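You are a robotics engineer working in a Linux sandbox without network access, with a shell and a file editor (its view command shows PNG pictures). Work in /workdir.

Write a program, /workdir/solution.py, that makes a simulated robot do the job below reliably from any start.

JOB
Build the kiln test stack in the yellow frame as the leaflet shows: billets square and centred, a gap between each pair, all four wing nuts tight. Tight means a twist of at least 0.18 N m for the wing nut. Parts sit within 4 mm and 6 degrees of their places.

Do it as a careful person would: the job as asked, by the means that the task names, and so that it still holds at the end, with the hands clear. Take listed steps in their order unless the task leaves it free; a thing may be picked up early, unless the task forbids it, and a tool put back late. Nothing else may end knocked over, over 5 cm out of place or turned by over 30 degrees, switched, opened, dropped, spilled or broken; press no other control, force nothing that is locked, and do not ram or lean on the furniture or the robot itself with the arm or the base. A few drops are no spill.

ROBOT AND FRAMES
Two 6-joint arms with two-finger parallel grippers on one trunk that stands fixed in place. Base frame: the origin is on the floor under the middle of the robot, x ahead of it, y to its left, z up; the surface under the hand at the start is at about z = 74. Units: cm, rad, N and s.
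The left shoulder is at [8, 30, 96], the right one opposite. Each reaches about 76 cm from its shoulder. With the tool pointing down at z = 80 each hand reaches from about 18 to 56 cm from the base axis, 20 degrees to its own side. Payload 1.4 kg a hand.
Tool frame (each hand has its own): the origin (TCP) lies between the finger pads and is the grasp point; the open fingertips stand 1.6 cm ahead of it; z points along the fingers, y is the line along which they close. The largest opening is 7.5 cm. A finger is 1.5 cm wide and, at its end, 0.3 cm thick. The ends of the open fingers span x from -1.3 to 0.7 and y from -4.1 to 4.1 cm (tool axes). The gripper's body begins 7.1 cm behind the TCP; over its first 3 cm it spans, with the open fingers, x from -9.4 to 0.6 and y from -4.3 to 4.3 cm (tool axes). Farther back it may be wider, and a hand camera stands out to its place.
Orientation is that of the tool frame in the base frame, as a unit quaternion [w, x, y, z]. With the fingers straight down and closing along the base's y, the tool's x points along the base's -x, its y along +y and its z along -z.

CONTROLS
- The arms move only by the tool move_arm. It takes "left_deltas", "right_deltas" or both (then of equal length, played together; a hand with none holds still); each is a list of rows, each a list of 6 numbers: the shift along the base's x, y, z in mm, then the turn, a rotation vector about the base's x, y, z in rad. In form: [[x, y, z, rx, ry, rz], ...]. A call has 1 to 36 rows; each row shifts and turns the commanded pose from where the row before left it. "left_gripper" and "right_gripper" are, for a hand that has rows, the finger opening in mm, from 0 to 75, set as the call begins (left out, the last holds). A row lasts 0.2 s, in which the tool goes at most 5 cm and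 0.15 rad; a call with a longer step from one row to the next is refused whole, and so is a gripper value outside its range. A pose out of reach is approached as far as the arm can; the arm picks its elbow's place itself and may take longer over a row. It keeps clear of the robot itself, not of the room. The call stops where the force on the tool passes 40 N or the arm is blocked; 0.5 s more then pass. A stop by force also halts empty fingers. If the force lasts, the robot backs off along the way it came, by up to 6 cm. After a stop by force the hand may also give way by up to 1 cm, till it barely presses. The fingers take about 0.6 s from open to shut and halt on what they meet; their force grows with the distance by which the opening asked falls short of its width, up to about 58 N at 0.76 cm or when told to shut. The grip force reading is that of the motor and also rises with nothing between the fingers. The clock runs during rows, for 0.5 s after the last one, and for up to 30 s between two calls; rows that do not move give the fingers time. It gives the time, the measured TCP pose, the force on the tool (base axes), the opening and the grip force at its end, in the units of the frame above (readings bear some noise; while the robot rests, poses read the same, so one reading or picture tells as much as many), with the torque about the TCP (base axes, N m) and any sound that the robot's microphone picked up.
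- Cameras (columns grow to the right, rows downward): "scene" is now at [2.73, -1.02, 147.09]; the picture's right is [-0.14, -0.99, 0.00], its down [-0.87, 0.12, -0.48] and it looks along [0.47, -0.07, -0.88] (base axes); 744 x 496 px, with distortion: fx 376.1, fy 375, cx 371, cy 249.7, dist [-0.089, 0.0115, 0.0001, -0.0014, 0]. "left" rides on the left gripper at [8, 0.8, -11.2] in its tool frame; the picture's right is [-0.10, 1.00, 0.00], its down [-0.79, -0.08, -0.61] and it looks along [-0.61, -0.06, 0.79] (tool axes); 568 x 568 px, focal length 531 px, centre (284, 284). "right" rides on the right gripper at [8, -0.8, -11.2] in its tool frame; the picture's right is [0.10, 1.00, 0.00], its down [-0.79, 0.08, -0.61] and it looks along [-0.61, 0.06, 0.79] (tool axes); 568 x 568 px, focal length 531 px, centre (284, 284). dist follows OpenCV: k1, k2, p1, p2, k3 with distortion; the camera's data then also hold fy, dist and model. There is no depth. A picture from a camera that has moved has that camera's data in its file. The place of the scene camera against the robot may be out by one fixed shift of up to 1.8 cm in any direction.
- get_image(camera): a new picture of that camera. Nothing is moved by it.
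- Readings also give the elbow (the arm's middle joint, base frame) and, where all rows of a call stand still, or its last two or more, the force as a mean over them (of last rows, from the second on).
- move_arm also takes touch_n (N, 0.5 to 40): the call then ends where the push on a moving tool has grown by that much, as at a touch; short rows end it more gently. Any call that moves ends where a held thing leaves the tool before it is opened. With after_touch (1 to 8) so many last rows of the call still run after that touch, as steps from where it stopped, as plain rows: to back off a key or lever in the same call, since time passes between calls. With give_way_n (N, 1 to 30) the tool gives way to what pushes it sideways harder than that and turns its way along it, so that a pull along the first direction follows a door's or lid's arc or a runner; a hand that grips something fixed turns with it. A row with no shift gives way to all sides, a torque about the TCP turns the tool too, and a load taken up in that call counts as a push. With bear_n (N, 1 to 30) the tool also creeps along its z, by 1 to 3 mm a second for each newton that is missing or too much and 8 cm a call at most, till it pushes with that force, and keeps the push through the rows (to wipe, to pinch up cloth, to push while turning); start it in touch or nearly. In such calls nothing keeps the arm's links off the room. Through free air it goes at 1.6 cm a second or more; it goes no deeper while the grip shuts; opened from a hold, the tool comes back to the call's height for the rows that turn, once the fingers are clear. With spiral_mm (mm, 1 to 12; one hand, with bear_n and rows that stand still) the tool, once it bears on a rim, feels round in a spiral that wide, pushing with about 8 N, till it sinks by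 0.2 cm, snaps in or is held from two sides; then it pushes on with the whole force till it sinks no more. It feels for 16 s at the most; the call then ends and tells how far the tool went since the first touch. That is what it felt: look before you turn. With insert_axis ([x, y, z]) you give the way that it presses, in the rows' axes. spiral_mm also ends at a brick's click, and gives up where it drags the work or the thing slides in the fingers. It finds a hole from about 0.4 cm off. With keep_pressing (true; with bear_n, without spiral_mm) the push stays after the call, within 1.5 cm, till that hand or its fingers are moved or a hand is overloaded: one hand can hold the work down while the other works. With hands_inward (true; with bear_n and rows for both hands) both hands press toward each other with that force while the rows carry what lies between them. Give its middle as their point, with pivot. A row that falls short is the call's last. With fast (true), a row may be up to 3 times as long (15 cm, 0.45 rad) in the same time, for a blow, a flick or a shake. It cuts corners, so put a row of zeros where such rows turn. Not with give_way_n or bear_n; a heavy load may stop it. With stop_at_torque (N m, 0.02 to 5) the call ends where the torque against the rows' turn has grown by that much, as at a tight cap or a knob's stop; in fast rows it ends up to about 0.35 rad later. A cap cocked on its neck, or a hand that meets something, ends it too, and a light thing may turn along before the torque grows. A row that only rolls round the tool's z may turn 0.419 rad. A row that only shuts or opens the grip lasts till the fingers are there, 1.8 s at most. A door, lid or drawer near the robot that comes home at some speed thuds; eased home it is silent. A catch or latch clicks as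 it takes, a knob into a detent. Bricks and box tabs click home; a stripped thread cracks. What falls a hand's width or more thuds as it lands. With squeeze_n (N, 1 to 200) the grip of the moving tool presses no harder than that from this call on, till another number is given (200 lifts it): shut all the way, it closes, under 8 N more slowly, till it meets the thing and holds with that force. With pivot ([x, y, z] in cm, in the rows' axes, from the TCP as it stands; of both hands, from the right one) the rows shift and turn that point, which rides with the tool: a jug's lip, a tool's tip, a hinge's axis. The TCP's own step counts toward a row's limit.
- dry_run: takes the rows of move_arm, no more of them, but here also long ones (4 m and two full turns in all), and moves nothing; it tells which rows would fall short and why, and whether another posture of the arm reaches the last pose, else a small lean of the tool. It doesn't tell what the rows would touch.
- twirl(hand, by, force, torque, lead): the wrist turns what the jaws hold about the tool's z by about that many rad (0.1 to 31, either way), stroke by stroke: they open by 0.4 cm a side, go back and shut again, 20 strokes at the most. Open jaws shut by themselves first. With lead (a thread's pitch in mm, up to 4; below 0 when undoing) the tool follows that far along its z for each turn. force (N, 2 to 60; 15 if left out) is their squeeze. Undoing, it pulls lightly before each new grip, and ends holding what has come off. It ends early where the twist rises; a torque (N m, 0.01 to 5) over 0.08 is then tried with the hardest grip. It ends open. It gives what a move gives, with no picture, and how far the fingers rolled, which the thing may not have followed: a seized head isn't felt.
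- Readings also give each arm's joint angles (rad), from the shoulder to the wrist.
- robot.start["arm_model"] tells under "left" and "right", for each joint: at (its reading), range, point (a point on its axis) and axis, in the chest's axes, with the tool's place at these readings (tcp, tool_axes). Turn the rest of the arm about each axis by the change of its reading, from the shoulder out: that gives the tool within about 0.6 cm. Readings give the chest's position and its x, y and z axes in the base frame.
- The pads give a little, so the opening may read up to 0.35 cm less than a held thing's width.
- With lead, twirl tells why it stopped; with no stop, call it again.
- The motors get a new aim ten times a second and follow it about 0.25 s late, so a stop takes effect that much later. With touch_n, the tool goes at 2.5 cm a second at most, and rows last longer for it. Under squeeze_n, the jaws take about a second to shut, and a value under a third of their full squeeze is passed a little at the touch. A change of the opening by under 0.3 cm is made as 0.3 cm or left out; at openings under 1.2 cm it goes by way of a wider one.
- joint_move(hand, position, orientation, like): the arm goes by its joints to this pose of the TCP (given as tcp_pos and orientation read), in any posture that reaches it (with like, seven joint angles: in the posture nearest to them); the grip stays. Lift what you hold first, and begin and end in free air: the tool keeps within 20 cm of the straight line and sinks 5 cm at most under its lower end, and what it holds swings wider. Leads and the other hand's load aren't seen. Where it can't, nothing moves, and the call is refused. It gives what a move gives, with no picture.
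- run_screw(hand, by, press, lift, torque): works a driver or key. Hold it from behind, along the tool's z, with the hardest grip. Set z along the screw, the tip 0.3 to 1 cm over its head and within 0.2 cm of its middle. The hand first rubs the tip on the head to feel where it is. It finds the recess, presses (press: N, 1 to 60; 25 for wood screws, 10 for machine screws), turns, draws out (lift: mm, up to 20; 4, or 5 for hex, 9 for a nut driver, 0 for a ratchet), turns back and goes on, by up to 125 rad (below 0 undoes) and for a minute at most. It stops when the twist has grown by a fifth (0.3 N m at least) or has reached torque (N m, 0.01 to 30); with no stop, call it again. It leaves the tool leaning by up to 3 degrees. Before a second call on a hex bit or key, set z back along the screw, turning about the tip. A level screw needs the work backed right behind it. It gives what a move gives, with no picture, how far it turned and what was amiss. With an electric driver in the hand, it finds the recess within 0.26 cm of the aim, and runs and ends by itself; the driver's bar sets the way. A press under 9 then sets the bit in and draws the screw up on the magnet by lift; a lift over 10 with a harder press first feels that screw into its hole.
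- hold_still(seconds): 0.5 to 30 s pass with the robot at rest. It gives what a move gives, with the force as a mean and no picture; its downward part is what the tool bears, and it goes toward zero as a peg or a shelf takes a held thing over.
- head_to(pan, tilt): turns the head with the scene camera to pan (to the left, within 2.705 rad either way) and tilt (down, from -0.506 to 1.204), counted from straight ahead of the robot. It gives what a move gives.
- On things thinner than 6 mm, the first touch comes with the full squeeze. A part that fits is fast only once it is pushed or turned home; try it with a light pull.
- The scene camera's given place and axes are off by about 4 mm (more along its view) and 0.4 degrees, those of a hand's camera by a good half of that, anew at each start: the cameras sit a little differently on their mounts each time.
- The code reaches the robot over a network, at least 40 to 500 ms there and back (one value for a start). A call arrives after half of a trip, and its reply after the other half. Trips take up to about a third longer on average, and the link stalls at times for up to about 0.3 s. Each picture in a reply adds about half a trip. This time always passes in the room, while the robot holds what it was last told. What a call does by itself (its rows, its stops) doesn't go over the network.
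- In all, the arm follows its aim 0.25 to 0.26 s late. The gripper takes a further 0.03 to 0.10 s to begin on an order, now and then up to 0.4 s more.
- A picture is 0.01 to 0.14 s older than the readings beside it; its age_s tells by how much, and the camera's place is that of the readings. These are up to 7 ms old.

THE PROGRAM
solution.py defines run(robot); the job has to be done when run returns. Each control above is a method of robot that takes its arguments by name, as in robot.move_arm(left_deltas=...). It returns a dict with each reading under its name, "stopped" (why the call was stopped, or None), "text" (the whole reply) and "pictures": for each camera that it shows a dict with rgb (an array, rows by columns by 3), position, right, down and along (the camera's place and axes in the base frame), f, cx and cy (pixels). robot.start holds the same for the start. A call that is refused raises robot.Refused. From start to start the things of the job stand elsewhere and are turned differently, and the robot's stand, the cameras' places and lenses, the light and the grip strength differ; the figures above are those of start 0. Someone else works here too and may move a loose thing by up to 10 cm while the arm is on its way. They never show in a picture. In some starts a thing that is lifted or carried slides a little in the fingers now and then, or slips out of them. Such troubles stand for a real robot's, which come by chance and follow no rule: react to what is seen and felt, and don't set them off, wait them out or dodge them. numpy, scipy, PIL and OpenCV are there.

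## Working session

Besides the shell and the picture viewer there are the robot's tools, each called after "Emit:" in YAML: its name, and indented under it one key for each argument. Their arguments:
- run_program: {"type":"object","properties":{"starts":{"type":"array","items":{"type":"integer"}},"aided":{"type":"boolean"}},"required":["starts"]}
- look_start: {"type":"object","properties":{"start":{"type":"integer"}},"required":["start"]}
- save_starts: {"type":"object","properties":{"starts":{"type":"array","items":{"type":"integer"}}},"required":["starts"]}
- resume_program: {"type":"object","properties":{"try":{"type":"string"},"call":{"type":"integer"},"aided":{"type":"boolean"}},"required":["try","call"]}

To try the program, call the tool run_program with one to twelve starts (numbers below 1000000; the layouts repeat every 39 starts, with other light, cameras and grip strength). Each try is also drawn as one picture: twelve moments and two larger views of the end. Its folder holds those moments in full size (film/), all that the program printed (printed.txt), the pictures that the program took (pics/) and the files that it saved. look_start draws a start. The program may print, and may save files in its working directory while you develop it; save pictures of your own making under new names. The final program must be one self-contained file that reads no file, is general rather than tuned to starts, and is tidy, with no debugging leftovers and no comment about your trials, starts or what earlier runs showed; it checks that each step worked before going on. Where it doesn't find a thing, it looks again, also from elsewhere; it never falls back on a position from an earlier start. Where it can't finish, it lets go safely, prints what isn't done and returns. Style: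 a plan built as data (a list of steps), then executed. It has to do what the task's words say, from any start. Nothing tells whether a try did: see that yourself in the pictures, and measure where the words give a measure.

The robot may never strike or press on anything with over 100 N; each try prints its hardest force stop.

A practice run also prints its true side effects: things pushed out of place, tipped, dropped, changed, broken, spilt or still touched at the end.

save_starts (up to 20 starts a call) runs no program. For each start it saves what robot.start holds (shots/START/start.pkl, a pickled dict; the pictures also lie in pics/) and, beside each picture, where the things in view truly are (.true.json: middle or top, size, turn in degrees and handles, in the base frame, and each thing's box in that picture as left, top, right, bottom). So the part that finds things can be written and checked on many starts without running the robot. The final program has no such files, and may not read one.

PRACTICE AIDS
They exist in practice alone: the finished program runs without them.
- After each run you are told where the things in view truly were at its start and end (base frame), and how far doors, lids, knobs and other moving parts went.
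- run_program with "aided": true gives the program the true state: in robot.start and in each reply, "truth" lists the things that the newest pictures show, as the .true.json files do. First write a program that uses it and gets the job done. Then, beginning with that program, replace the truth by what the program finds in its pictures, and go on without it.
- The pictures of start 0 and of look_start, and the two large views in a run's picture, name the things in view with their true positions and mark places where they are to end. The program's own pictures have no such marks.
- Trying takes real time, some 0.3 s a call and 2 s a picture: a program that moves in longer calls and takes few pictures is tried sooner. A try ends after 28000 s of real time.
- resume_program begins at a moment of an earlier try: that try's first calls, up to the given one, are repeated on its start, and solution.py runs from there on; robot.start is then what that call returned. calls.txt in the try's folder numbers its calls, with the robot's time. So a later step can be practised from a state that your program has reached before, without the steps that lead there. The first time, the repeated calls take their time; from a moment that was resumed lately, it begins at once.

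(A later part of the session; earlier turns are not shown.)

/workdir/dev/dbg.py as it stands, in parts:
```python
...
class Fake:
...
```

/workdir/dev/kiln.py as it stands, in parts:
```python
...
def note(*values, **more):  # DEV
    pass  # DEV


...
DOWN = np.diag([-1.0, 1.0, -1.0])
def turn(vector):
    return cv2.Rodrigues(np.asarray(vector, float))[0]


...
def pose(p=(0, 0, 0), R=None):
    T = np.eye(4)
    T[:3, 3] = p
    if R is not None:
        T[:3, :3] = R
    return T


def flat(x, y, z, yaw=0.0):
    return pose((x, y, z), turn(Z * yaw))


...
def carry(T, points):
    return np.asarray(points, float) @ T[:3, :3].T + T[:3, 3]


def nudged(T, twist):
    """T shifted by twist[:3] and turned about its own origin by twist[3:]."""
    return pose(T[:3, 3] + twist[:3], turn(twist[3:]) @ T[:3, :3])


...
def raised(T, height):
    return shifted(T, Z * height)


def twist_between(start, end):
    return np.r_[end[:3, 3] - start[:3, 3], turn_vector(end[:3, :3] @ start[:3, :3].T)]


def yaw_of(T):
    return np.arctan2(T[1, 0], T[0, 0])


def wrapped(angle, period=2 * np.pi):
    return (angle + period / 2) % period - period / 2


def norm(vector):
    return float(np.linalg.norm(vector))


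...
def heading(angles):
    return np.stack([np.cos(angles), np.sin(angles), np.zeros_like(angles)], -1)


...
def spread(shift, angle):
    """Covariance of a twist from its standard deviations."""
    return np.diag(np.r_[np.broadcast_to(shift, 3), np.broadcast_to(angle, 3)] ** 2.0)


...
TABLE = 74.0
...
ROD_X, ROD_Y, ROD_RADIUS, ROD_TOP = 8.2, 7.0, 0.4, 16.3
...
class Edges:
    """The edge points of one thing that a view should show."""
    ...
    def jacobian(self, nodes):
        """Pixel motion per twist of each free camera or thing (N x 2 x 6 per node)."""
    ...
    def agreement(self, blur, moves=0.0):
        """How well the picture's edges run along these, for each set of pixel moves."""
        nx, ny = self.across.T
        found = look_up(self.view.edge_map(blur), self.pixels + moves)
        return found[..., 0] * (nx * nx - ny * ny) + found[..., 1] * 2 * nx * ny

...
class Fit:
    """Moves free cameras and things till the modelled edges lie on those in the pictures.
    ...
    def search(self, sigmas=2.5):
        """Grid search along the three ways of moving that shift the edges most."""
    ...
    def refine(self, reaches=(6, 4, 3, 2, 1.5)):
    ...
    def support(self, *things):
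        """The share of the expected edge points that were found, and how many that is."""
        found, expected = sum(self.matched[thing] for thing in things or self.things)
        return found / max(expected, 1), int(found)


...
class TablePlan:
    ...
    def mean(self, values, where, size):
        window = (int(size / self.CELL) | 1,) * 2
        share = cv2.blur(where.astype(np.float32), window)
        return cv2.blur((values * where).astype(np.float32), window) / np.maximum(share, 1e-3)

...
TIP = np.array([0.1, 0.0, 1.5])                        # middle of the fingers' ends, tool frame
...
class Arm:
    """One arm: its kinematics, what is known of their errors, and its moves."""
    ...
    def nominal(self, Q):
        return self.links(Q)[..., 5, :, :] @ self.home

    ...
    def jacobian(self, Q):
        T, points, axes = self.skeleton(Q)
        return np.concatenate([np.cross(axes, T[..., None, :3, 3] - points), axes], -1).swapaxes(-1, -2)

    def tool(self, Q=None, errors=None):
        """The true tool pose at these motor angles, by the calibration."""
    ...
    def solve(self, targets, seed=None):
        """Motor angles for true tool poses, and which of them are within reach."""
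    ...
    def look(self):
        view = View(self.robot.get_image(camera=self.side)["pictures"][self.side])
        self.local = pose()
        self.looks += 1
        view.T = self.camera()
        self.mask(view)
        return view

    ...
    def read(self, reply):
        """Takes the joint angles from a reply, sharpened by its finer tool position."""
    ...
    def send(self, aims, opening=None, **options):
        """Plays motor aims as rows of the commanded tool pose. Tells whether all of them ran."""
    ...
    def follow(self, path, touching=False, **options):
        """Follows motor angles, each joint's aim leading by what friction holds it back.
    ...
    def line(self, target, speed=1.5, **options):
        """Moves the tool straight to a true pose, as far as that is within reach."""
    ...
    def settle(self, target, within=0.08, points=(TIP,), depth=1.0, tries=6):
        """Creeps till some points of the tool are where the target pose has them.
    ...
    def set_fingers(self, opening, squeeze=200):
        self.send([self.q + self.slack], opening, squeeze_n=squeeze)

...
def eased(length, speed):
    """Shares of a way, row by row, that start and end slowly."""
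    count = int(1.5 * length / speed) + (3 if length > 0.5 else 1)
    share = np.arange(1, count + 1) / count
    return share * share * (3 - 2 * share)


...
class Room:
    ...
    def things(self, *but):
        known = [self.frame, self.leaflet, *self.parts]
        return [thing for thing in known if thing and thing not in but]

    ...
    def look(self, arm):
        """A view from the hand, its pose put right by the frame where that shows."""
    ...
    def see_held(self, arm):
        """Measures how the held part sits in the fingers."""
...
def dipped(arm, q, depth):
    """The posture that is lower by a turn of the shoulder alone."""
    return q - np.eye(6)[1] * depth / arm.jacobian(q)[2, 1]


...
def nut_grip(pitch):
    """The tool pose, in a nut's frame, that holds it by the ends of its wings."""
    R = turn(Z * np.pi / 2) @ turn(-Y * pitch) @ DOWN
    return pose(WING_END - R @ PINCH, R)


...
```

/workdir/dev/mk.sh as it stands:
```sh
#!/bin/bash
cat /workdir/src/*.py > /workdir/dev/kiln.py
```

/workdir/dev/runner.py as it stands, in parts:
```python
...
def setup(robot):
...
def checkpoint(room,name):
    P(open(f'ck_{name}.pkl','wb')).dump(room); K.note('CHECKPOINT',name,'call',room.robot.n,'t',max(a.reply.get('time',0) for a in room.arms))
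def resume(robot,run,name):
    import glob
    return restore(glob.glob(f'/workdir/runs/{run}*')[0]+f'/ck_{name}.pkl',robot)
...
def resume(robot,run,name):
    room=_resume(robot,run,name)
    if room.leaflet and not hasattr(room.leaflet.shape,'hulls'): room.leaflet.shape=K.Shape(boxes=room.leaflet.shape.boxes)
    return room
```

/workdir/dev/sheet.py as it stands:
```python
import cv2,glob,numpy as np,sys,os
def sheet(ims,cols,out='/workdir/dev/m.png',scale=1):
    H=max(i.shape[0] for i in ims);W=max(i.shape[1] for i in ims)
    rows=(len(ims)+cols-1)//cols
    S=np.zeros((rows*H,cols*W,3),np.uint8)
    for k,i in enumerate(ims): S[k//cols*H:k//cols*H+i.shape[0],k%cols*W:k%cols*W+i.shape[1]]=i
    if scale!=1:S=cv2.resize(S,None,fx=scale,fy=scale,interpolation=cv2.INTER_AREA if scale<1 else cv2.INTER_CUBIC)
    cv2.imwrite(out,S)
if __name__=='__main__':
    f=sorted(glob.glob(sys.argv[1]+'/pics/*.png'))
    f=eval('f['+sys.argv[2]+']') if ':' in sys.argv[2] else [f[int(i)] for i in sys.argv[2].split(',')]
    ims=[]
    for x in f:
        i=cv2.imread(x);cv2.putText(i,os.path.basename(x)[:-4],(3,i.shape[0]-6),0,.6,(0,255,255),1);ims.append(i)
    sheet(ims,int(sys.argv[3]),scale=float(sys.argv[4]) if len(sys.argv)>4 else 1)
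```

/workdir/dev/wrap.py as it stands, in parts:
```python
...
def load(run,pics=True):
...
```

View /workdir/dev/m.png

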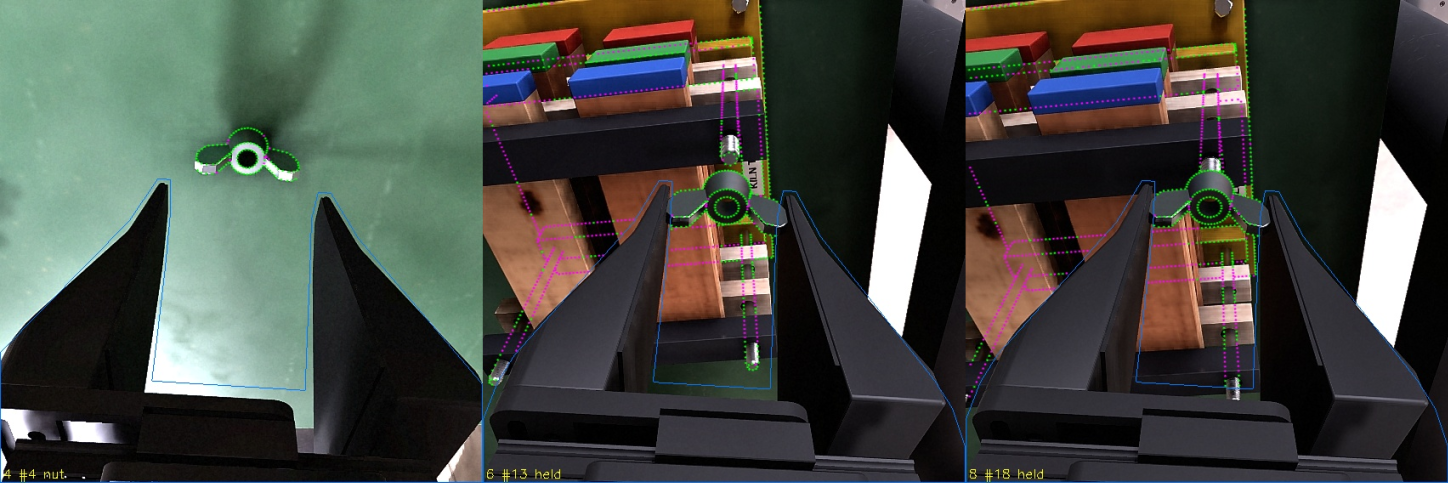

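```bash
cd /workdir; cat > solution.py <<'E'
import sys; sys.path.insert(0,'/workdir/dev')
import kiln as K, runner as R, traceback
from kiln import *
def run(robot):
    robot=R.setup(robot); note=K.note
    room=R.resume(robot,'018','over')
    try:
        arm=room.arms[1]; nut=arm.held; N=room.N
        def st(tag): note(tag,twist_between(N,nut.T),arm.force,np.array(arm.reply['right_ft_torque']),'lead',arm.jacobian(arm.q)@arm.slack,arm.opening,arm.reply['stopped'],arm.reply['text'].split('\n')[-1][:80] if 'sound' in arm.reply['text'].lower() else '')
        q0=arm.q.copy()
        for d in (.3,.3,.3,.3):
            arm.follow([dipped(arm,arm.q,d*s) for s in eased(d,.3)],touching=True); st('down')
        room.see_held(arm); st('seen')
        for a in range(5):
            T0=arm.tool(); c=nut.T[:3,3]
            path=[pose(c,turn(-Z*.5*s))@pose(-c)@T0 for s in (.25,.5,.75,1)]
            Q,ok=arm.solve(path,arm.q)
            if not ok.all(): note('unreach'); break
            arm.send(Q+arm.slack); st('turn')
        room.see_held(arm); st('seen')
        R.checkpoint(room,'turned')
        for d in (-.5,-.5,-.5):
            arm.follow([dipped(arm,arm.q,d*s) for s in eased(abs(d),.3)],touching=True); st('up')
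        room.see_held(arm); st('seen')
        print(arm.reply['text'])
    except Exception:
        print(traceback.format_exc()[-600:])
E
```

```text
(no output)
```

Emit:
resume_program:
  try: "018_start39"
  call: 343

```text
start 39: the program ran to its end; ended at 664 s after 15 calls; force stops 0; side effects: stack nut4 is still touched; picture: runs/019_start39/film.png
truly, at the start (base frame, cm): red-ended billet middle [32.0, 7.5, 75.5], turned 10.0 degrees; red-ended billet middle [34.4, -36.1, 75.5], turned 1.0 degrees; drilled sticker middle [48.9, 15.4, 74.8], turned -2.0 degrees; drilled sticker middle [51.6, -31.9, 74.8], turned -158.0 degrees; green-ended billet middle [31.9, -26.4, 75.2], turned -2.0 degrees; green-ended billet middle [33.9, 25.5, 75.2], turned 12.0 degrees; drilled sticker middle [65.3, 19.7, 74.8], turned -108.0 degrees; drilled sticker middle [61.2, -32.6, 74.8], turned -2.0 degrees; blue-ended billet middle [35.0, 16.1, 74.9], turned 0.0 degrees; blue-ended billet middle [37.5, -46.1, 74.9], turned 3.0 degrees; clamp bar middle [53.5, -10.7, 74.9], turned 3.0 degrees; clamp bar middle [60.6, -4.3, 74.9], turned -3.0 degrees; wing nut middle [27.3, 35.6, 74.8], turned -12.0 degrees; wing nut middle [52.9, 36.2, 74.8], turned -112.0 degrees; wing nut middle [24.2, -54.9, 74.8], turned 59.0 degrees; wing nut middle [38.5, -52.4, 75.1], turned -8.0 degrees
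truly, at the end (base frame, cm): red-ended billet middle [34.3, -9.9, 78.1], turned -90.0 degrees; drilled sticker middle [38.0, -2.9, 80.4], turned 90.0 degrees; drilled sticker middle [37.9, -17.0, 80.4], turned -90.0 degrees; green-ended billet middle [41.7, -10.5, 82.4], turned 90.0 degrees; green-ended billet middle [34.3, -9.8, 82.4], turned -90.0 degrees; drilled sticker middle [38.1, -3.0, 84.4], turned -90.0 degrees; drilled sticker middle [37.9, -17.0, 84.4], turned -90.0 degrees; blue-ended billet middle [34.2, -10.0, 86.1], turned -90.0 degrees; blue-ended billet middle [41.7, -10.1, 86.1], turned 90.0 degrees; clamp bar middle [38.0, -2.9, 87.9], turned -90.0 degrees; clamp bar middle [38.0, -17.1, 87.9], turned 90.0 degrees; wing nut middle [27.3, 35.6, 74.8], turned -12.0 degrees; wing nut middle [52.9, 36.2, 74.8], turned -112.0 degrees; wing nut middle [24.2, -54.9, 74.8], turned 59.0 degrees; wing nut middle [29.7, -16.8, 93.5], turned 26.0 degrees; steel tray middle [35.0, 81.0, 75.2], turned -90.0 degrees
time: 663.7
left_tcp_pos: [7.95, 54.4, 98.13]
left_orientation: [0.0, -0.681, 0.732, -0.003]
left_force: [0.4, 0.9, -0.4]
left_ft_torque: [0.0, 0.01, -0.02]
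left_width: 3.16
left_finger_force: 0.0
left_joint angles: [-1.494, 0.066, 0.0, 1.752, 1.326, 1.567, 0.003]
left_elbow: [6.32, 33.79, 122.3]
right_tcp_pos: [29.82, -16.83, 94.78]
right_orientation: [0.044, 0.524, 0.85, 0.041]
right_force: [0.6, 1.0, -0.1]
right_ft_torque: [0.01, 0.0, 0.01]
right_width: 3.91
right_finger_force: 27.1
right_joint angles: [0.354, -0.093, 0.0, 2.042, 1.072, 1.588, 1.457]
right_elbow: [5.59, -30.1, 122.3]
right joints allow a turn about the tool's z of: [0.524, -3.84]
chest position: [0.0, 0.01, 96.0]
chest axes: [[1.0, 0.0, 0.0], [0.0, 1.0, 0.0], [0.0, 0.0, 1.0]]
head pan, tilt: [-0.12, 1.082]
```

```bash
cd /workdir; cat runs/019*/notes.txt | cut -c1-200
```

```text
1 down [-0.02 -0.03 0.06 | 0.0 0.7 0.5] [0.40 -0.20 0.70] [0.01 -0.01 0.03] lead [-0.05 -0.13 -0.34 | -0.9 0.6 0.2] 3.91 None 
2 down [-0.08 -0.07 -0.18 | -0.3 1.1 0.5] [-0.90 -0.40 0.00] [0.00 -0.01 -0.01] lead [-0.03 -0.13 -0.32 | -0.9 0.5 0.2] 3.91 None 
3 down [-0.10 -0.08 -0.27 | -0.4 1.3 0.5] [-0.50 -0.10 2.90] [0.05 0.00 0.01] lead [-0.04 -0.14 -0.47 | -1.0 0.7 0.2] 3.91 None 
4 down [-0.10 -0.08 -0.28 | -0.5 1.3 0.5] [-0.50 -1.50 3.10] [0.07 0.02 0.01] lead [-0.06 -0.15 -0.57 | -1.2 0.9 0.2] 3.91 None 
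5 fit right (frame) 0.86 149 0.19 [-0.01 0.01 -0.01 | -0.0 0.0 0.0]
5 held nut (0.93 116) [0.00 -0.00 -0.00 | 0.1 -0.2 0.1] <1>
5 seen [-0.07 -0.06 -0.28 | -0.5 1.5 0.7] [-0.50 -1.50 3.10] [0.07 0.02 0.01] lead [-0.06 -0.15 -0.57 | -1.2 0.9 0.2] 3.91 None 
6 turn [-0.24 -0.02 -0.28 | -1.0 1.3 -26.7] [-0.50 0.00 1.60] [0.01 -0.05 -0.01] lead [-0.07 -0.15 -0.58 | -1.1 1.0 0.2] 3.91 None 
7 turn [-0.25 0.09 -0.28 | 0.1 1.6 -55.6] [-0.90 0.00 2.50] [0.04 -0.07 0.01] lead [-0.09 -0.15 -0.59 | -1.0 1.1 0.2] 3.91 None 
8 turn [-0.06 0.22 -0.28 | 0.0 1.6 -83.9] [1.10 0.70 5.00] [-0.02 -0.04 0.04] lead [-0.11 -0.15 -0.61 | -1.0 1.2 0.2] 3.91 None 
9 turn [0.04 0.22 -0.25 | 0.9 1.2 -112.9] [1.00 0.70 4.80] [-0.05 0.04 0.02] lead [-0.12 -0.14 -0.62 | -0.9 1.2 0.2] 3.91 None 
10 turn [0.11 0.24 -0.25 | 1.3 1.1 -141.7] [0.00 0.10 1.40] [-0.04 -0.02 0.01] lead [-0.13 -0.13 -0.63 | -0.9 1.2 0.2] 3.91 None 
11 fit right (frame) 0.89 108 0.00 [-0.00 0.00 0.00 | 0.0 0.0 0.0]
11 held nut (0.97 122) [-0.00 0.00 0.00 | 0.1 0.2 0.0] <2>
11 seen [0.11 0.24 -0.24 | 1.1 1.2 -141.7] [0.00 0.10 1.40] [-0.04 -0.02 0.01] lead [-0.13 -0.13 -0.63 | -0.9 1.2 0.2] 3.91 None 
11 CHECKPOINT turned call 11 t 659.20
12 up [-0.09 0.05 0.17 | 2.4 0.8 -141.9] [-0.30 -0.20 -0.10] [0.00 -0.01 0.00] lead [0.29 0.10 0.29 | 0.2 -0.6 0.4] 3.91 None 
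13 up [0.06 0.10 1.05 | 5.3 0.7 -141.8] [0.20 1.30 -0.70] [0.00 0.00 0.01] lead [0.29 0.12 0.19 | 0.1 -0.2 0.4] 3.91 None 
14 up [0.17 0.14 1.99 | 8.0 0.7 -141.8] [0.60 1.00 -0.10] [0.01 0.00 0.01] lead [0.31 0.10 0.21 | 0.1 -0.4 0.4] 3.91 None 
15 fit right (frame) 0.90 108 0.88 [-0.02 -0.01 0.00 | -0.0 0.1 -0.0]
15 held nut (0.95 120) [-0.00 0.00 0.01 | 0.1 0.0 0.0] <3>
15 seen [0.13 0.13 1.99 | 7.9 0.8 -141.8] [0.60 1.00 -0.10] [0.01 0.00 0.01] lead [0.31 0.10 0.21 | 0.1 -0.4 0.4] 3.91 None 
```

```bash
cd /workdir/dev; python - <<'E'
import cv2,glob
from sheet import sheet
f=sorted(glob.glob('../runs/019_start39/pics/*right.png')); print(f[-4:])
ims=[cv2.resize(cv2.convertScaleAbs(cv2.imread(x)[130:330,190:390],alpha=1.8),None,fx=2.4,fy=2.4,interpolation=cv2.INTER_CUBIC) for x in f[-3:]]
sheet(ims,3)
E
```

```text
['../runs/019_start39/pics/390_right.png', '../runs/019_start39/pics/396_right.png', '../runs/019_start39/pics/402_right.png', '../runs/019_start39/pics/406_right.png']
```

View /workdir/dev/m.png

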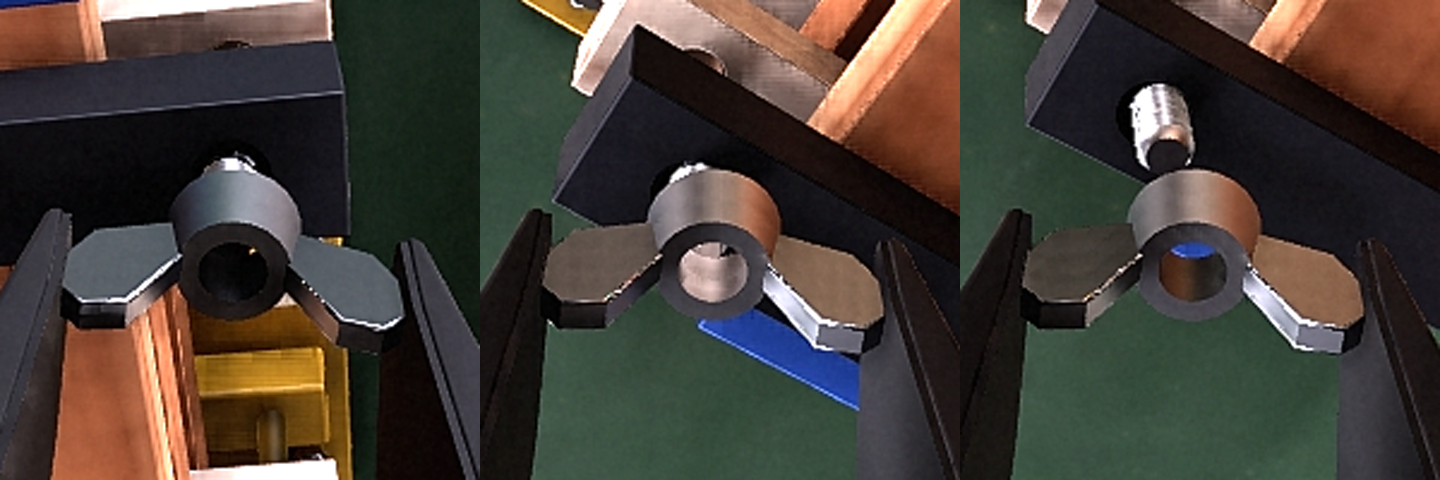

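```bash
cd /workdir; cat > dev/xn.py <<'E'
import kiln as K, runner as R, traceback
from kiln import *
class X_:
    def __init__(s,robot,run,name,side=1):
        s.robot=R.setup(robot); s.room=R.resume(s.robot,run,name); s.arm=s.room.arms[side]; s.nut=s.arm.held; s.N=s.room.N; s.side=s.arm.side
    def st(s,tag):
        a=s.arm; txt=[l for l in a.reply['text'].split('\n') if not l.startswith(('left','right_','chest','head','time','right joints'))]
        K.note(tag,twist_between(s.N,s.nut.T),a.force,np.array(a.reply[s.side+'_ft_torque']),'lead',(a.jacobian(a.q)@a.slack)[:3],a.opening,*txt)
    def raw(s,rows,**k):
        s.arm.read(s.robot.move_arm(**{s.side+'_deltas':rows},**k))
    def dip(s,d): s.arm.follow([dipped(s.arm,s.arm.q,d*x) for x in eased(abs(d),.3)],touching=True)
    def see(s): s.room.see_held(s.arm); s.st('seen')
E
cat > solution.py <<'E'
import sys; sys.path.insert(0,'/workdir/dev')
from xn import *
def run(robot):
    x=X_(robot,'018','over'); arm=x.arm
    try:
        x.dip(.6); x.st('down')
        x.raw([[0]*6]*5,bear_n=10,spiral_mm=3); x.st('spiral'); x.see()
        for i in range(3):
            x.raw([[0,0,0,0,0,-.1]]*7,bear_n=10); x.st('turn')
        x.see()
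        R.checkpoint(x.room,'turned')
        for i in range(4):
            x.raw([[0,0,2,0,0,0]]*2); x.st('up')
        x.see()
    except Exception:
        print(traceback.format_exc()[-600:])
E
```

```text
(no output)
```

Emit:
resume_program:
  try: "018_start39"
  call: 343

```text
start 39: the program ran to its end; ended at 677 s after 12 calls; force stops 0; side effects: stack nut4 is still touched; picture: runs/020_start39/film.png
truly, at the start (base frame, cm): red-ended billet middle [32.0, 7.5, 75.5], turned 10.0 degrees; red-ended billet middle [34.4, -36.1, 75.5], turned 1.0 degrees; drilled sticker middle [48.9, 15.4, 74.8], turned -2.0 degrees; drilled sticker middle [51.6, -31.9, 74.8], turned -158.0 degrees; green-ended billet middle [31.9, -26.4, 75.2], turned -2.0 degrees; green-ended billet middle [33.9, 25.5, 75.2], turned 12.0 degrees; drilled sticker middle [65.3, 19.7, 74.8], turned -108.0 degrees; drilled sticker middle [61.2, -32.6, 74.8], turned -2.0 degrees; blue-ended billet middle [35.0, 16.1, 74.9], turned 0.0 degrees; blue-ended billet middle [37.5, -46.1, 74.9], turned 3.0 degrees; clamp bar middle [53.5, -10.7, 74.9], turned 3.0 degrees; clamp bar middle [60.6, -4.3, 74.9], turned -3.0 degrees; wing nut middle [27.3, 35.6, 74.8], turned -12.0 degrees; wing nut middle [52.9, 36.2, 74.8], turned -112.0 degrees; wing nut middle [24.2, -54.9, 74.8], turned 59.0 degrees; wing nut middle [38.5, -52.4, 75.1], turned -8.0 degrees
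truly, at the end (base frame, cm): red-ended billet middle [34.3, -9.9, 78.1], turned -90.0 degrees; drilled sticker middle [38.0, -2.9, 80.4], turned 90.0 degrees; drilled sticker middle [37.9, -17.0, 80.4], turned -90.0 degrees; green-ended billet middle [41.7, -10.5, 82.4], turned 90.0 degrees; green-ended billet middle [34.3, -9.8, 82.4], turned -90.0 degrees; drilled sticker middle [38.1, -3.0, 84.4], turned -90.0 degrees; drilled sticker middle [37.9, -17.0, 84.4], turned -90.0 degrees; blue-ended billet middle [34.2, -10.0, 86.1], turned -90.0 degrees; blue-ended billet middle [41.7, -10.1, 86.1], turned 90.0 degrees; clamp bar middle [38.0, -2.9, 87.9], turned -90.0 degrees; clamp bar middle [38.0, -17.1, 87.9], turned 90.0 degrees; wing nut middle [27.3, 35.6, 74.8], turned -12.0 degrees; wing nut middle [52.9, 36.2, 74.8], turned -112.0 degrees; wing nut middle [29.8, -17.0, 90.6], turned 50.0 degrees; steel tray middle [35.0, 81.0, 75.2], turned -90.0 degrees
```

```bash
cd /workdir; cat runs/020*/notes.txt | cut -c1-400
```

```text
1 down [-0.06 -0.09 -0.22 | -0.4 1.1 0.6] [0.40 0.50 0.30] [0.03 0.02 0.01] lead [-0.06 -0.12 -0.36] 3.91
2 spiral [-0.05 -0.02 -1.02 | -2.7 0.9 0.3] [0.20 0.80 1.10] [-0.03 -0.03 -0.02] lead [-0.06 -0.12 -0.35] 3.89 the right tool went since the first touch: [0.0, 0.19, -0.77] stopped in row 5 (right hand): it sank and bears again, or is held from two sides; the commanded pose is now the measured one
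3 fit right (frame) 0.73 174 1.09 [-0.00 0.03 -0.01 | 0.0 0.0 0.0]
3 held nut (0.93 114) [-0.01 -0.03 0.04 | -1.2 0.2 0.1] <1>
3 seen [-0.01 0.07 -0.97 | -1.5 0.4 0.4] [0.20 0.80 1.10] [-0.03 -0.03 -0.02] lead [-0.06 -0.12 -0.35] 3.89 the right tool went since the first touch: [0.0, 0.19, -0.77] stopped in row 5 (right hand): it sank and bears again, or is held from two sides; the commanded pose is now the measured one
4 turn [0.05 0.13 -1.12 | -1.9 -0.2 -38.5] [-1.00 -0.60 8.30] [0.11 0.06 0.02] lead [-0.08 -0.12 -0.36] 3.91
5 turn [0.02 0.18 -1.15 | -2.9 0.8 -78.5] [1.00 -1.50 10.00] [0.17 -0.01 0.04] lead [-0.10 -0.12 -0.38] 3.91
6 turn [-0.04 0.16 -1.21 | -3.9 2.3 -118.5] [-0.50 -3.50 8.90] [0.17 -0.10 0.06] lead [-0.12 -0.11 -0.39] 3.91
7 fit right (frame) 0.80 132 10.15 [0.02 -0.09 0.01 | -0.2 -0.0 -0.0]
7 held nut (0.94 113) [0.06 -0.04 0.11 | -0.8 -1.7 -0.2] <2>
7 seen [0.06 0.01 -1.08 | -1.8 1.8 -118.8] [-0.50 -3.50 8.90] [0.17 -0.10 0.06] lead [-0.12 -0.11 -0.39] 3.91
7 CHECKPOINT turned call 7 t 672.60
8 up [0.05 0.01 -1.05 | -1.8 1.8 -118.9] [-0.50 -2.80 7.90] [0.04 -0.04 0.04] lead [-0.12 -0.11 -0.39] 3.91
9 up [0.03 -0.02 -1.03 | -1.9 1.7 -119.0] [0.50 -3.20 4.30] [0.00 -0.02 0.04] lead [-0.12 -0.11 -0.39] 3.91
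10 up [-0.02 -0.03 -1.00 | -2.1 1.8 -119.1] [-0.70 -1.10 1.10] [0.02 -0.04 0.05] lead [-0.12 -0.11 -0.39] 3.91
11 up [-0.07 -0.04 -0.97 | -2.3 1.8 -119.3] [-2.20 -2.60 -2.50] [0.26 -0.25 -0.02] lead [-0.12 -0.11 -0.39] 3.91
12 fit right (frame) 0.84 133 9.44 [0.09 -0.03 0.01 | -0.1 -0.2 -0.0]
12 held nut (0.94 112) [0.01 -0.02 0.00 | -0.9 -0.4 0.1] <3>
12 seen [0.06 0.02 -0.97 | -1.4 0.9 -119.2] [-2.20 -2.60 -2.50] [0.26 -0.25 -0.02] lead [-0.12 -0.11 -0.39] 3.91
```

```bash
cd /workdir; cat >> src/j_nuts.py <<'E'
def see_on_rod(room, arm, nut):
    """Measures how far down its rod a nut is, and how its wings stand."""
    view = room.look(arm)
    others = room.things(nut)
    x, y, _ = nut.T[:3, 3]
    heights = np.arange(-0.3, 1.7, 0.08)
    best = -1, None
    for yaw in np.arange(0, np.pi, np.pi / 24):
        nut.T = flat(x, y, TABLE + ROD_TOP - 1.0, yaw)
        edges = Edges(view, nut, others, 5)
        scores = edges.agreement(1, edges.motion[..., 2] * (heights - 0.5)[:, None, None]).sum(1) / max(len(edges.points), 60)
        best = max(best, (scores.max(), raised(nut.T, heights[scores.argmax()] - 0.5)), key=lambda guess: guess[0])
    nut.T = best[1]
    fit = Fit([view], [nut], {nut: spread((0.06, 0.06, 0.1), (0.01, 0.01, 0.08))}, others, spacing=3).search().refine()
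    note("on rod", best[0], fit.support(), nut.T[:3, 3] - (x, y, TABLE + ROD_TOP - 1.5), np.degrees(yaw_of(nut.T)), view=view, things=[nut])
    nut.T = flat(x, y, nut.T[2, 3], yaw_of(nut.T))
    return fit.support()[0] > 0.6


def beside(centre, R, angles, gap):
    """Tool poses that have the shut fingers' end at a gap from a point, on the sides given by angles."""
    corners = np.array([(x, y, z) for y in (-0.3, 0.3) for x, z in ((-0.47, 1.5), (0.63, 1.5), (-0.8, 1.1), (0.63, 1.1))]) @ R.T
    middle = np.r_[corners[:, :2].mean(0), corners[:, 2].min()]
    outward = heading(np.asarray(angles))
    places = centre - middle + outward * (gap - (outward @ (corners - middle).T).min(-1))[..., None]
    return np.array([pose(place, R) for place in places])


E
bash dev/mk.sh
cat > solution.py <<'E'
import sys; sys.path.insert(0,'/workdir/dev')
from xn import *
def run(robot):
    x=X_(robot,'018','over'); arm=x.arm; room=x.room; nut=x.nut; note=K.note
    try:
        x.dip(.6); x.st('down')
        x.raw([[0]*6]*2,bear_n=8,spiral_mm=3); x.st('spiral'); arm.slack=np.zeros(6)
        arm.held=None; arm.set_fingers(5.2); arm.line(raised(arm.tool(),3.0))
        nut.T=flat(*x.N[:3,3]); nut.placed=True
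        see_on_rod(room,arm,nut)
        centre=x.N[:3,3]-Z*.1
        bearing=np.arctan2(*(centre-arm.points[0])[1::-1])
        Rt=turn(Z*bearing)@turn(-Y*.4)@DOWN
        for rnd in range(4):
            a=yaw_of(nut.T)+np.pi/2
            T0=beside(centre,Rt,[a],1.2)[0]
            arm.set_fingers(0)
            arm.line(raised(T0,2)); arm.line(T0)
            for k in range(2):
                ang=a-np.arange(1,17)*2*np.pi/16
                Q,ok=arm.solve(beside(centre,Rt,ang,1.2),arm.q)
                done=arm.follow(Q,touch_n=9)
                tip=carry(arm.tool(),TIP)-centre
                note('spin',done,ok.all(),tip,np.degrees(np.arctan2(tip[1],tip[0])-a),arm.force,arm.reply['stopped'],arm.reply['time'])
                if not done: break
            arm.line(raised(arm.tool(),3.0))
            see_on_rod(room,arm,nut)
            if not done: break
        R.checkpoint(room,'spun')
    except Exception:
        print(traceback.format_exc()[-600:])
E
```

```text
(no output)
```

Emit:
resume_program:
  try: "018_start39"
  call: 343

```text
start 39: the program ran to its end; ended at 684 s after 11 calls; force stops 0; side effects: none; picture: runs/021_start39/film.png
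truly, at the start (base frame, cm): red-ended billet middle [32.0, 7.5, 75.5], turned 10.0 degrees; red-ended billet middle [34.4, -36.1, 75.5], turned 1.0 degrees; drilled sticker middle [48.9, 15.4, 74.8], turned -2.0 degrees; drilled sticker middle [51.6, -31.9, 74.8], turned -158.0 degrees; green-ended billet middle [31.9, -26.4, 75.2], turned -2.0 degrees; green-ended billet middle [33.9, 25.5, 75.2], turned 12.0 degrees; drilled sticker middle [65.3, 19.7, 74.8], turned -108.0 degrees; drilled sticker middle [61.2, -32.6, 74.8], turned -2.0 degrees; blue-ended billet middle [35.0, 16.1, 74.9], turned 0.0 degrees; blue-ended billet middle [37.5, -46.1, 74.9], turned 3.0 degrees; clamp bar middle [53.5, -10.7, 74.9], turned 3.0 degrees; clamp bar middle [60.6, -4.3, 74.9], turned -3.0 degrees; wing nut middle [27.3, 35.6, 74.8], turned -12.0 degrees; wing nut middle [52.9, 36.2, 74.8], turned -112.0 degrees; wing nut middle [24.2, -54.9, 74.8], turned 59.0 degrees; wing nut middle [38.5, -52.4, 75.1], turned -8.0 degrees
truly, at the end (base frame, cm): red-ended billet middle [34.3, -9.9, 78.1], turned -90.0 degrees; red-ended billet middle [41.7, -10.2, 78.1], turned 90.0 degrees; drilled sticker middle [38.0, -2.9, 80.4], turned 90.0 degrees; drilled sticker middle [37.9, -17.0, 80.4], turned -90.0 degrees; green-ended billet middle [41.7, -10.5, 82.4], turned 90.0 degrees; green-ended billet middle [34.3, -9.8, 82.4], turned -90.0 degrees; drilled sticker middle [38.1, -3.0, 84.4], turned -90.0 degrees; drilled sticker middle [37.9, -17.0, 84.4], turned -90.0 degrees; blue-ended billet middle [34.2, -10.0, 86.1], turned -90.0 degrees; blue-ended billet middle [41.7, -10.1, 86.1], turned 90.0 degrees; clamp bar middle [38.0, -2.9, 87.9], turned -90.0 degrees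; clamp bar middle [38.0, -17.1, 87.9], turned 90.0 degrees; wing nut middle [27.3, 35.6, 74.8], turned -12.0 degrees; wing nut middle [52.9, 36.2, 74.8], turned -112.0 degrees; wing nut middle [24.2, -54.9, 74.8], turned 59.0 degrees; wing nut middle [29.8, -17.0, 90.6], turned 125.0 degrees
```

```bash
cd /workdir; cat runs/021*/notes.txt | cut -c1-300
```

```text
1 down [-0.06 -0.09 -0.22 | -0.4 1.1 0.6] [0.40 0.50 0.30] [0.03 0.02 0.01] lead [-0.06 -0.12 -0.36] 3.91
2 spiral [-0.05 -0.03 -1.02 | -2.7 0.9 0.3] [0.20 0.90 1.20] [0.00 0.02 -0.04] lead [-0.06 -0.12 -0.35] 3.89 the right tool went since the first touch: [-0.01, 0.19, -0.77] stopped in row 2 (right hand): it sank and bears again, or is held from two sides; the commanded pose is now the measured one
5 fit right (frame) 0.82 177 1.27 [0.03 0.02 -0.01 | 0.0 -0.0 -0.0]
5 on rod 0.46 (0.93 237) [-0.01 0.02 0.69] 168.66 <1>
9 spin False True [-1.40 -0.06 0.18] -436.31 [-0.50 0.30 -0.40] stopped in row 10 (right hand): the force on the tool changed by as much as was asked; the commanded pose now lies on the row's line, as far along as the tool got 682.20
11 fit right (frame) 0.89 246 0.31 [0.00 -0.01 -0.02 | 0.0 0.0 -0.0]
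11 on rod 0.48 (0.90 236) [-0.00 0.03 0.69] 125.33 <2>
11 CHECKPOINT spun call 11 t 684.20
```

```bash
cd /workdir; cat > solution.py <<'E'
import sys; sys.path.insert(0,'/workdir/dev')
from xn import *
def run(robot):
    x=X_(robot,'021','spun'); arm=x.arm; room=x.room; note=K.note
    nut=[p for p in room.parts if p.kind=='nut' and p.placed][0]
    try:
        centre=x.N[:3,3]-Z*.1
        bearing=np.arctan2(*(centre-arm.points[0])[1::-1])
        Rt=turn(Z*bearing)@turn(-Y*.4)@DOWN
        for rnd in range(5):
            a=yaw_of(nut.T)+np.pi/2
            T0=beside(centre,Rt,[a],1.2)[0]
            arm.line(raised(T0,2)); arm.line(T0)
            for k in range(4):
                ang=a-np.arange(1,9)*2*np.pi/16; a=ang[-1]
                P=beside(centre,Rt,ang,1.2)
                Q,ok=arm.solve(P,arm.q)
                done=arm.follow(Q)
                lag=P[-1][:3,3]-arm.tool()[:3,3]; u=heading(a)
                note('spin',done,'lag t r z',np.array([lag@np.cross(u,Z),lag@u,lag[2]]),'F',np.array([arm.force@np.cross(u,Z),arm.force@u,arm.force[2]]),arm.reply['time'],[l for l in arm.reply['text'].split('\n') if not l.startswith(('left','right_','chest','head','time','right joints'))])
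                if norm(lag)>.8: done=False
                if not done: break
            if not done: R.checkpoint(room,'stalled')
            arm.line(raised(arm.tool(),3.0))
            see_on_rod(room,arm,nut)
            if not done: break
        R.checkpoint(room,'spun')
    except Exception:
        print(traceback.format_exc()[-600:])
E
```

```text
(no output)
```

Emit:
resume_program:
  try: "021_start39"
  call: 354

```text
start 39: the program ran to its end; ended at 692 s after 5 calls; force stops 0; side effects: none; picture: runs/022_start39/film.png
truly, at the start (base frame, cm): red-ended billet middle [32.0, 7.5, 75.5], turned 10.0 degrees; red-ended billet middle [34.4, -36.1, 75.5], turned 1.0 degrees; drilled sticker middle [48.9, 15.4, 74.8], turned -2.0 degrees; drilled sticker middle [51.6, -31.9, 74.8], turned -158.0 degrees; green-ended billet middle [31.9, -26.4, 75.2], turned -2.0 degrees; green-ended billet middle [33.9, 25.5, 75.2], turned 12.0 degrees; drilled sticker middle [65.3, 19.7, 74.8], turned -108.0 degrees; drilled sticker middle [61.2, -32.6, 74.8], turned -2.0 degrees; blue-ended billet middle [35.0, 16.1, 74.9], turned 0.0 degrees; blue-ended billet middle [37.5, -46.1, 74.9], turned 3.0 degrees; clamp bar middle [53.5, -10.7, 74.9], turned 3.0 degrees; clamp bar middle [60.6, -4.3, 74.9], turned -3.0 degrees; wing nut middle [27.3, 35.6, 74.8], turned -12.0 degrees; wing nut middle [52.9, 36.2, 74.8], turned -112.0 degrees; wing nut middle [24.2, -54.9, 74.8], turned 59.0 degrees; wing nut middle [38.5, -52.4, 75.1], turned -8.0 degrees
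truly, at the end (base frame, cm): red-ended billet middle [34.3, -9.9, 78.1], turned -90.0 degrees; red-ended billet middle [41.7, -10.2, 78.1], turned 90.0 degrees; drilled sticker middle [38.0, -2.9, 80.4], turned 90.0 degrees; drilled sticker middle [37.9, -17.0, 80.4], turned -90.0 degrees; green-ended billet middle [41.7, -10.5, 82.4], turned 90.0 degrees; green-ended billet middle [34.3, -9.8, 82.4], turned -90.0 degrees; drilled sticker middle [38.1, -3.0, 84.4], turned -90.0 degrees; drilled sticker middle [37.9, -17.0, 84.4], turned -90.0 degrees; blue-ended billet middle [34.2, -10.0, 86.1], turned -90.0 degrees; blue-ended billet middle [41.7, -10.1, 86.1], turned 90.0 degrees; clamp bar middle [38.0, -2.9, 87.9], turned -90.0 degrees; clamp bar middle [38.0, -17.1, 87.9], turned 90.0 degrees; wing nut middle [27.3, 35.6, 74.8], turned -12.0 degrees; wing nut middle [52.9, 36.2, 74.8], turned -112.0 degrees; wing nut middle [24.2, -54.9, 74.8], turned 59.0 degrees; wing nut middle [29.8, -17.0, 90.6], turned 50.0 degrees
```

```bash
cd /workdir; cat runs/022*/notes.txt | cut -c1-300
```

```text
3 spin True lag t r z [0.73 1.90 0.21] F [-2.78 -6.00 3.60] 690.20 ()
3 CHECKPOINT stalled call 3 t 690.20
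5 fit right (frame) 0.78 115 3.12 [0.01 0.04 -0.01 | 0.1 0.0 0.0]
5 on rod 0.35 (0.95 238) [0.03 0.03 0.67] 50.05 <1>
5 CHECKPOINT spun call 5 t 692.20
```

```bash
cd /workdir/dev; cat > k1.py <<'E'
from dbg import *
from wrap import load
def samples(runs):
    out=[]
    for side in('left','right'):
        cmd=None
        for run,last in runs:
            S,L=load(run)
            if cmd is None:
                arm=Arm(Fake(S),side); cmd=arm.nominal(arm.q); errs=arm.errors
            for n,name,k,r,t in L[:last]:
                if name!='move_arm' or side+'_deltas' not in k: continue
                for row in k[side+'_deltas']: cmd=nudged(cmd,np.array(row)/(10,10,10,1,1,1))
                arm.read(r); q=arm.q.copy()
                for _ in range(4): q=q+np.linalg.solve(arm.jacobian(q),twist_between(arm.nominal(q),cmd))
                J=arm.jacobian(arm.q).copy(); J[:3]/=100
                out.append((q-arm.q,J.T@np.r_[r[side+'_force'],r[side+'_ft_torque']]))
    return np.array(out)
D=samples([('014',169),('015',95),('016',61)])
for j in range(6):
    l,t=D[:,0,j],D[:,1,j]; ok=abs(l)<.03
    print(j,np.polyfit(l[ok],t[ok],1),np.corrcoef(l[ok],t[ok])[0,1],l[ok].std(),t[ok].std())
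E
python k1.py; python - <<'E'
import sys; sys.path.insert(0,'/workdir/dev')
from dbg import *
from wrap import load
S,L=load('022'); S0,_=load('014'); arm=Arm(Fake(S0),'right'); arm.read(L[1][3]); q0=arm.q.copy(); cmd=arm.nominal(q0)
for row in L[2][2]['right_deltas']: cmd=nudged(cmd,np.array(row)/(10,10,10,1,1,1))
r=L[2][3]; arm.read(r); q=arm.q.copy()
for _ in range(4): q=q+np.linalg.solve(arm.jacobian(q),twist_between(arm.nominal(q),cmd))
J=arm.jacobian(arm.q).copy(); J[:3]/=100
print((q-arm.q)*1000,J.T@np.r_[r['right_force'],r['right_ft_torque']]); print(J); print(arm.points,arm.axes,arm.home,arm.limits)
E
```

```text
0 [-10.26  -0.02] -0.18132462763243617 0.004311039928228055 0.24387114935366971
1 [-11.81   0.09] -0.3377712848314714 0.012501828222209079 0.4372914474409904
2 [-16.59   0.03] -0.36452604706547637 0.0095857442529296 0.4363756990774837
3 [-0.64  0.02] -0.02738611384295055 0.01157664205969693 0.27180619137507733
4 [-0.91  0.01] -0.05609512632922668 0.006179796395032619 0.10068101899155332
5 [-1.9  0. ] -0.21540300045696614 0.005240719419431912 0.04612136408389215
[ -9.73  21.39 -22.46 -74.9   16.59 -10.24] [ 0.58 -0.78  0.69  1.19 -0.41  0.14]
[[-0.14 -0.03 -0.26 -0.21  0.09 -0.02]
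 [ 0.23 -0.02 -0.16 -0.12 -0.14  0.04]
 [ 0.   -0.25 -0.29 -0.04  0.    0.  ]
 [ 0.   -0.52 -0.52 -0.52 -0.8   0.32]
 [ 0.    0.86  0.86  0.86 -0.48  0.17]
 [ 1.    0.   -0.   -0.   -0.36 -0.93]]
[[  5.99 -29.99  91.91]
 [  7.97 -29.72  96.  ]
 [  9.26 -29.55 122.37]
 [ 33.81 -26.31 127.19]
 [ 37.75 -25.79 119.81]
 [ 33.84 -26.28 116.26]] [[ 0.    0.    1.  ]
 [-0.13  0.99  0.  ]
 [-0.13  0.99  0.  ]
 [-0.13  0.99  0.  ]
 [-0.99 -0.13 -0.  ]
 [ 0.    0.01 -1.  ]] [[ -1.     0.     0.    29.47]
 [  0.     1.     0.01 -26.17]
 [ -0.     0.01  -1.   103.15]
 [  0.     0.     0.     1.  ]] [[-2.53  2.97]
 [-1.49  2.01]
 [ 0.5   3.  ]
 [-1.49  1.49]
 [ 0.08  3.06]
 [-2.01  2.01]]
```

```bash
cd /workdir; cat > solution.py <<'E'
import sys; sys.path.insert(0,'/workdir/dev')
from xn import *
import pickle
def run(robot):
    x=X_(robot,'021','spun'); arm=x.arm; room=x.room; note=K.note
    nut=x.nut=[p for p in room.parts if p.kind=='nut' and p.placed][0]
    try:
        c=x.N[:3,3]; bearing=np.arctan2(*(c-arm.points[0])[1::-1])
        def tool(z,yaw): return flat(c[0],c[1],z,yaw)@nut_grip(0)
        yaw=yaw_of(nut.T); yaw=bearing+wrapped(yaw-bearing+0.5,np.pi)-0.5   # tool heading = yaw+90
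        z=nut.T[2,3]
        arm.set_fingers(5.4)
        arm.line(raised(tool(z,yaw-0),2)) if abs(wrapped(yaw+np.pi/2-bearing))<1.9 else None
        if abs(wrapped(yaw+np.pi/2-bearing))>=1.9: yaw-=np.pi; arm.line(raised(tool(z,yaw),2))
        arm.line(tool(z,yaw)); arm.settle(tool(z,yaw),.1,tries=2); arm.set_fingers(0,40); x.st('grip')
        # stiffness
        D=[]; base=arm.q+arm.slack
        for j,a in enumerate((.04,.04,.05,.08,.08)):
            for s in(1,-1):
                aim=base+np.eye(6)[j]*a*s; arm.send([aim]); arm.slack=aim-arm.q
                J=arm.jacobian(arm.q).copy(); J[:3]/=100
                tq=J.T@np.r_[arm.force,arm.reply['right_ft_torque']]; D.append((arm.slack.copy(),tq)); note('K',j,list(arm.slack*1000),list(tq))
        pickle.dump(D,open('K.pkl','wb'))
        arm.send([base]); arm.slack=base-arm.q
        total=0; stop=False
        for stroke in range(16):
            end=bearing-np.pi/2-1.75
            while yaw>end+.05:
                d=min(yaw-end,.8 if z>89.05 else .4); 
                Q,ok=arm.solve([tool(z-.125*d*s/6.283,yaw-d*s) for s in np.linspace(0,1,7)[1:]],arm.q)
                arm.follow(Q); yaw-=d; total+=d; z-=.125*d/6.283
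                act=wrapped(np.arctan2(-arm.tool()[0,1],arm.tool()[1,1])-np.pi/2-yaw)
                txt=[l for l in arm.reply['text'].split('\n') if not l.startswith(('left','right_','chest','head','time','right joints'))]
                if z<89.05 or txt or yaw<=end+.05: note('turn',np.degrees(total),'lag',np.degrees(act),'Mz %.3f'%arm.reply['right_ft_torque'][2],arm.force,arm.opening,*txt)
                if arm.reply['right_ft_torque'][2]>.12: stop=True; break
            if stop: break
            arm.set_fingers(5.4)
            Q,ok=arm.solve([tool(z,yaw+np.pi*s) for s in np.linspace(0,1,14)[1:]],arm.q); arm.follow(Q); yaw+=np.pi
            if stroke%3==2:
                arm.line(raised(tool(z,yaw),2.5)); see_on_rod(room,arm,nut); z=nut.T[2,3]; arm.line(tool(z,yaw))
            arm.set_fingers(0,40)
        room.yz=yaw,z
        R.checkpoint(room,'seated')
    except Exception:
        print(traceback.format_exc()[-600:])
E
```

```text
(no output)
```

Emit:
resume_program:
  try: "021_start39"
  call: 354

```text
start 39: the program ran to its end; ended at 1154 s after 188 calls; force stops 0; side effects: none; picture: runs/023_start39/film.png
truly, at the start (base frame, cm): red-ended billet middle [32.0, 7.5, 75.5], turned 10.0 degrees; red-ended billet middle [34.4, -36.1, 75.5], turned 1.0 degrees; drilled sticker middle [48.9, 15.4, 74.8], turned -2.0 degrees; drilled sticker middle [51.6, -31.9, 74.8], turned -158.0 degrees; green-ended billet middle [31.9, -26.4, 75.2], turned -2.0 degrees; green-ended billet middle [33.9, 25.5, 75.2], turned 12.0 degrees; drilled sticker middle [65.3, 19.7, 74.8], turned -108.0 degrees; drilled sticker middle [61.2, -32.6, 74.8], turned -2.0 degrees; blue-ended billet middle [35.0, 16.1, 74.9], turned 0.0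 degrees; blue-ended billet middle [37.5, -46.1, 74.9], turned 3.0 degrees; clamp bar middle [53.5, -10.7, 74.9], turned 3.0 degrees; clamp bar middle [60.6, -4.3, 74.9], turned -3.0 degrees; wing nut middle [27.3, 35.6, 74.8], turned -12.0 degrees; wing nut middle [52.9, 36.2, 74.8], turned -112.0 degrees; wing nut middle [24.2, -54.9, 74.8], turned 59.0 degrees; wing nut middle [38.5, -52.4, 75.1], turned -8.0 degrees
truly, at the end (base frame, cm): red-ended billet middle [34.3, -9.9, 78.1], turned -90.0 degrees; drilled sticker middle [38.0, -2.9, 80.4], turned 90.0 degrees; drilled sticker middle [37.9, -17.0, 80.4], turned -90.0 degrees; green-ended billet middle [41.7, -10.5, 82.4], turned 90.0 degrees; green-ended billet middle [34.4, -9.8, 82.4], turned -90.0 degrees; drilled sticker middle [38.1, -3.0, 84.4], turned -90.0 degrees; drilled sticker middle [37.9, -17.0, 84.4], turned -90.0 degrees; blue-ended billet middle [34.2, -10.0, 86.1], turned -90.0 degrees; blue-ended billet middle [41.7, -10.1, 86.1], turned 90.0 degrees; clamp bar middle [38.0, -2.9, 87.9], turned -90.0 degrees; clamp bar middle [38.1, -17.0, 87.9], turned 89.0 degrees; wing nut middle [27.3, 35.6, 74.8], turned -12.0 degrees; wing nut middle [52.9, 36.2, 74.8], turned -112.0 degrees; wing nut middle [24.2, -54.9, 74.8], turned 59.0 degrees; wing nut middle [31.5, -11.2, 75.8], turned 63.0 degrees; steel tray middle [35.0, 81.0, 75.2], turned -90.0 degrees
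```

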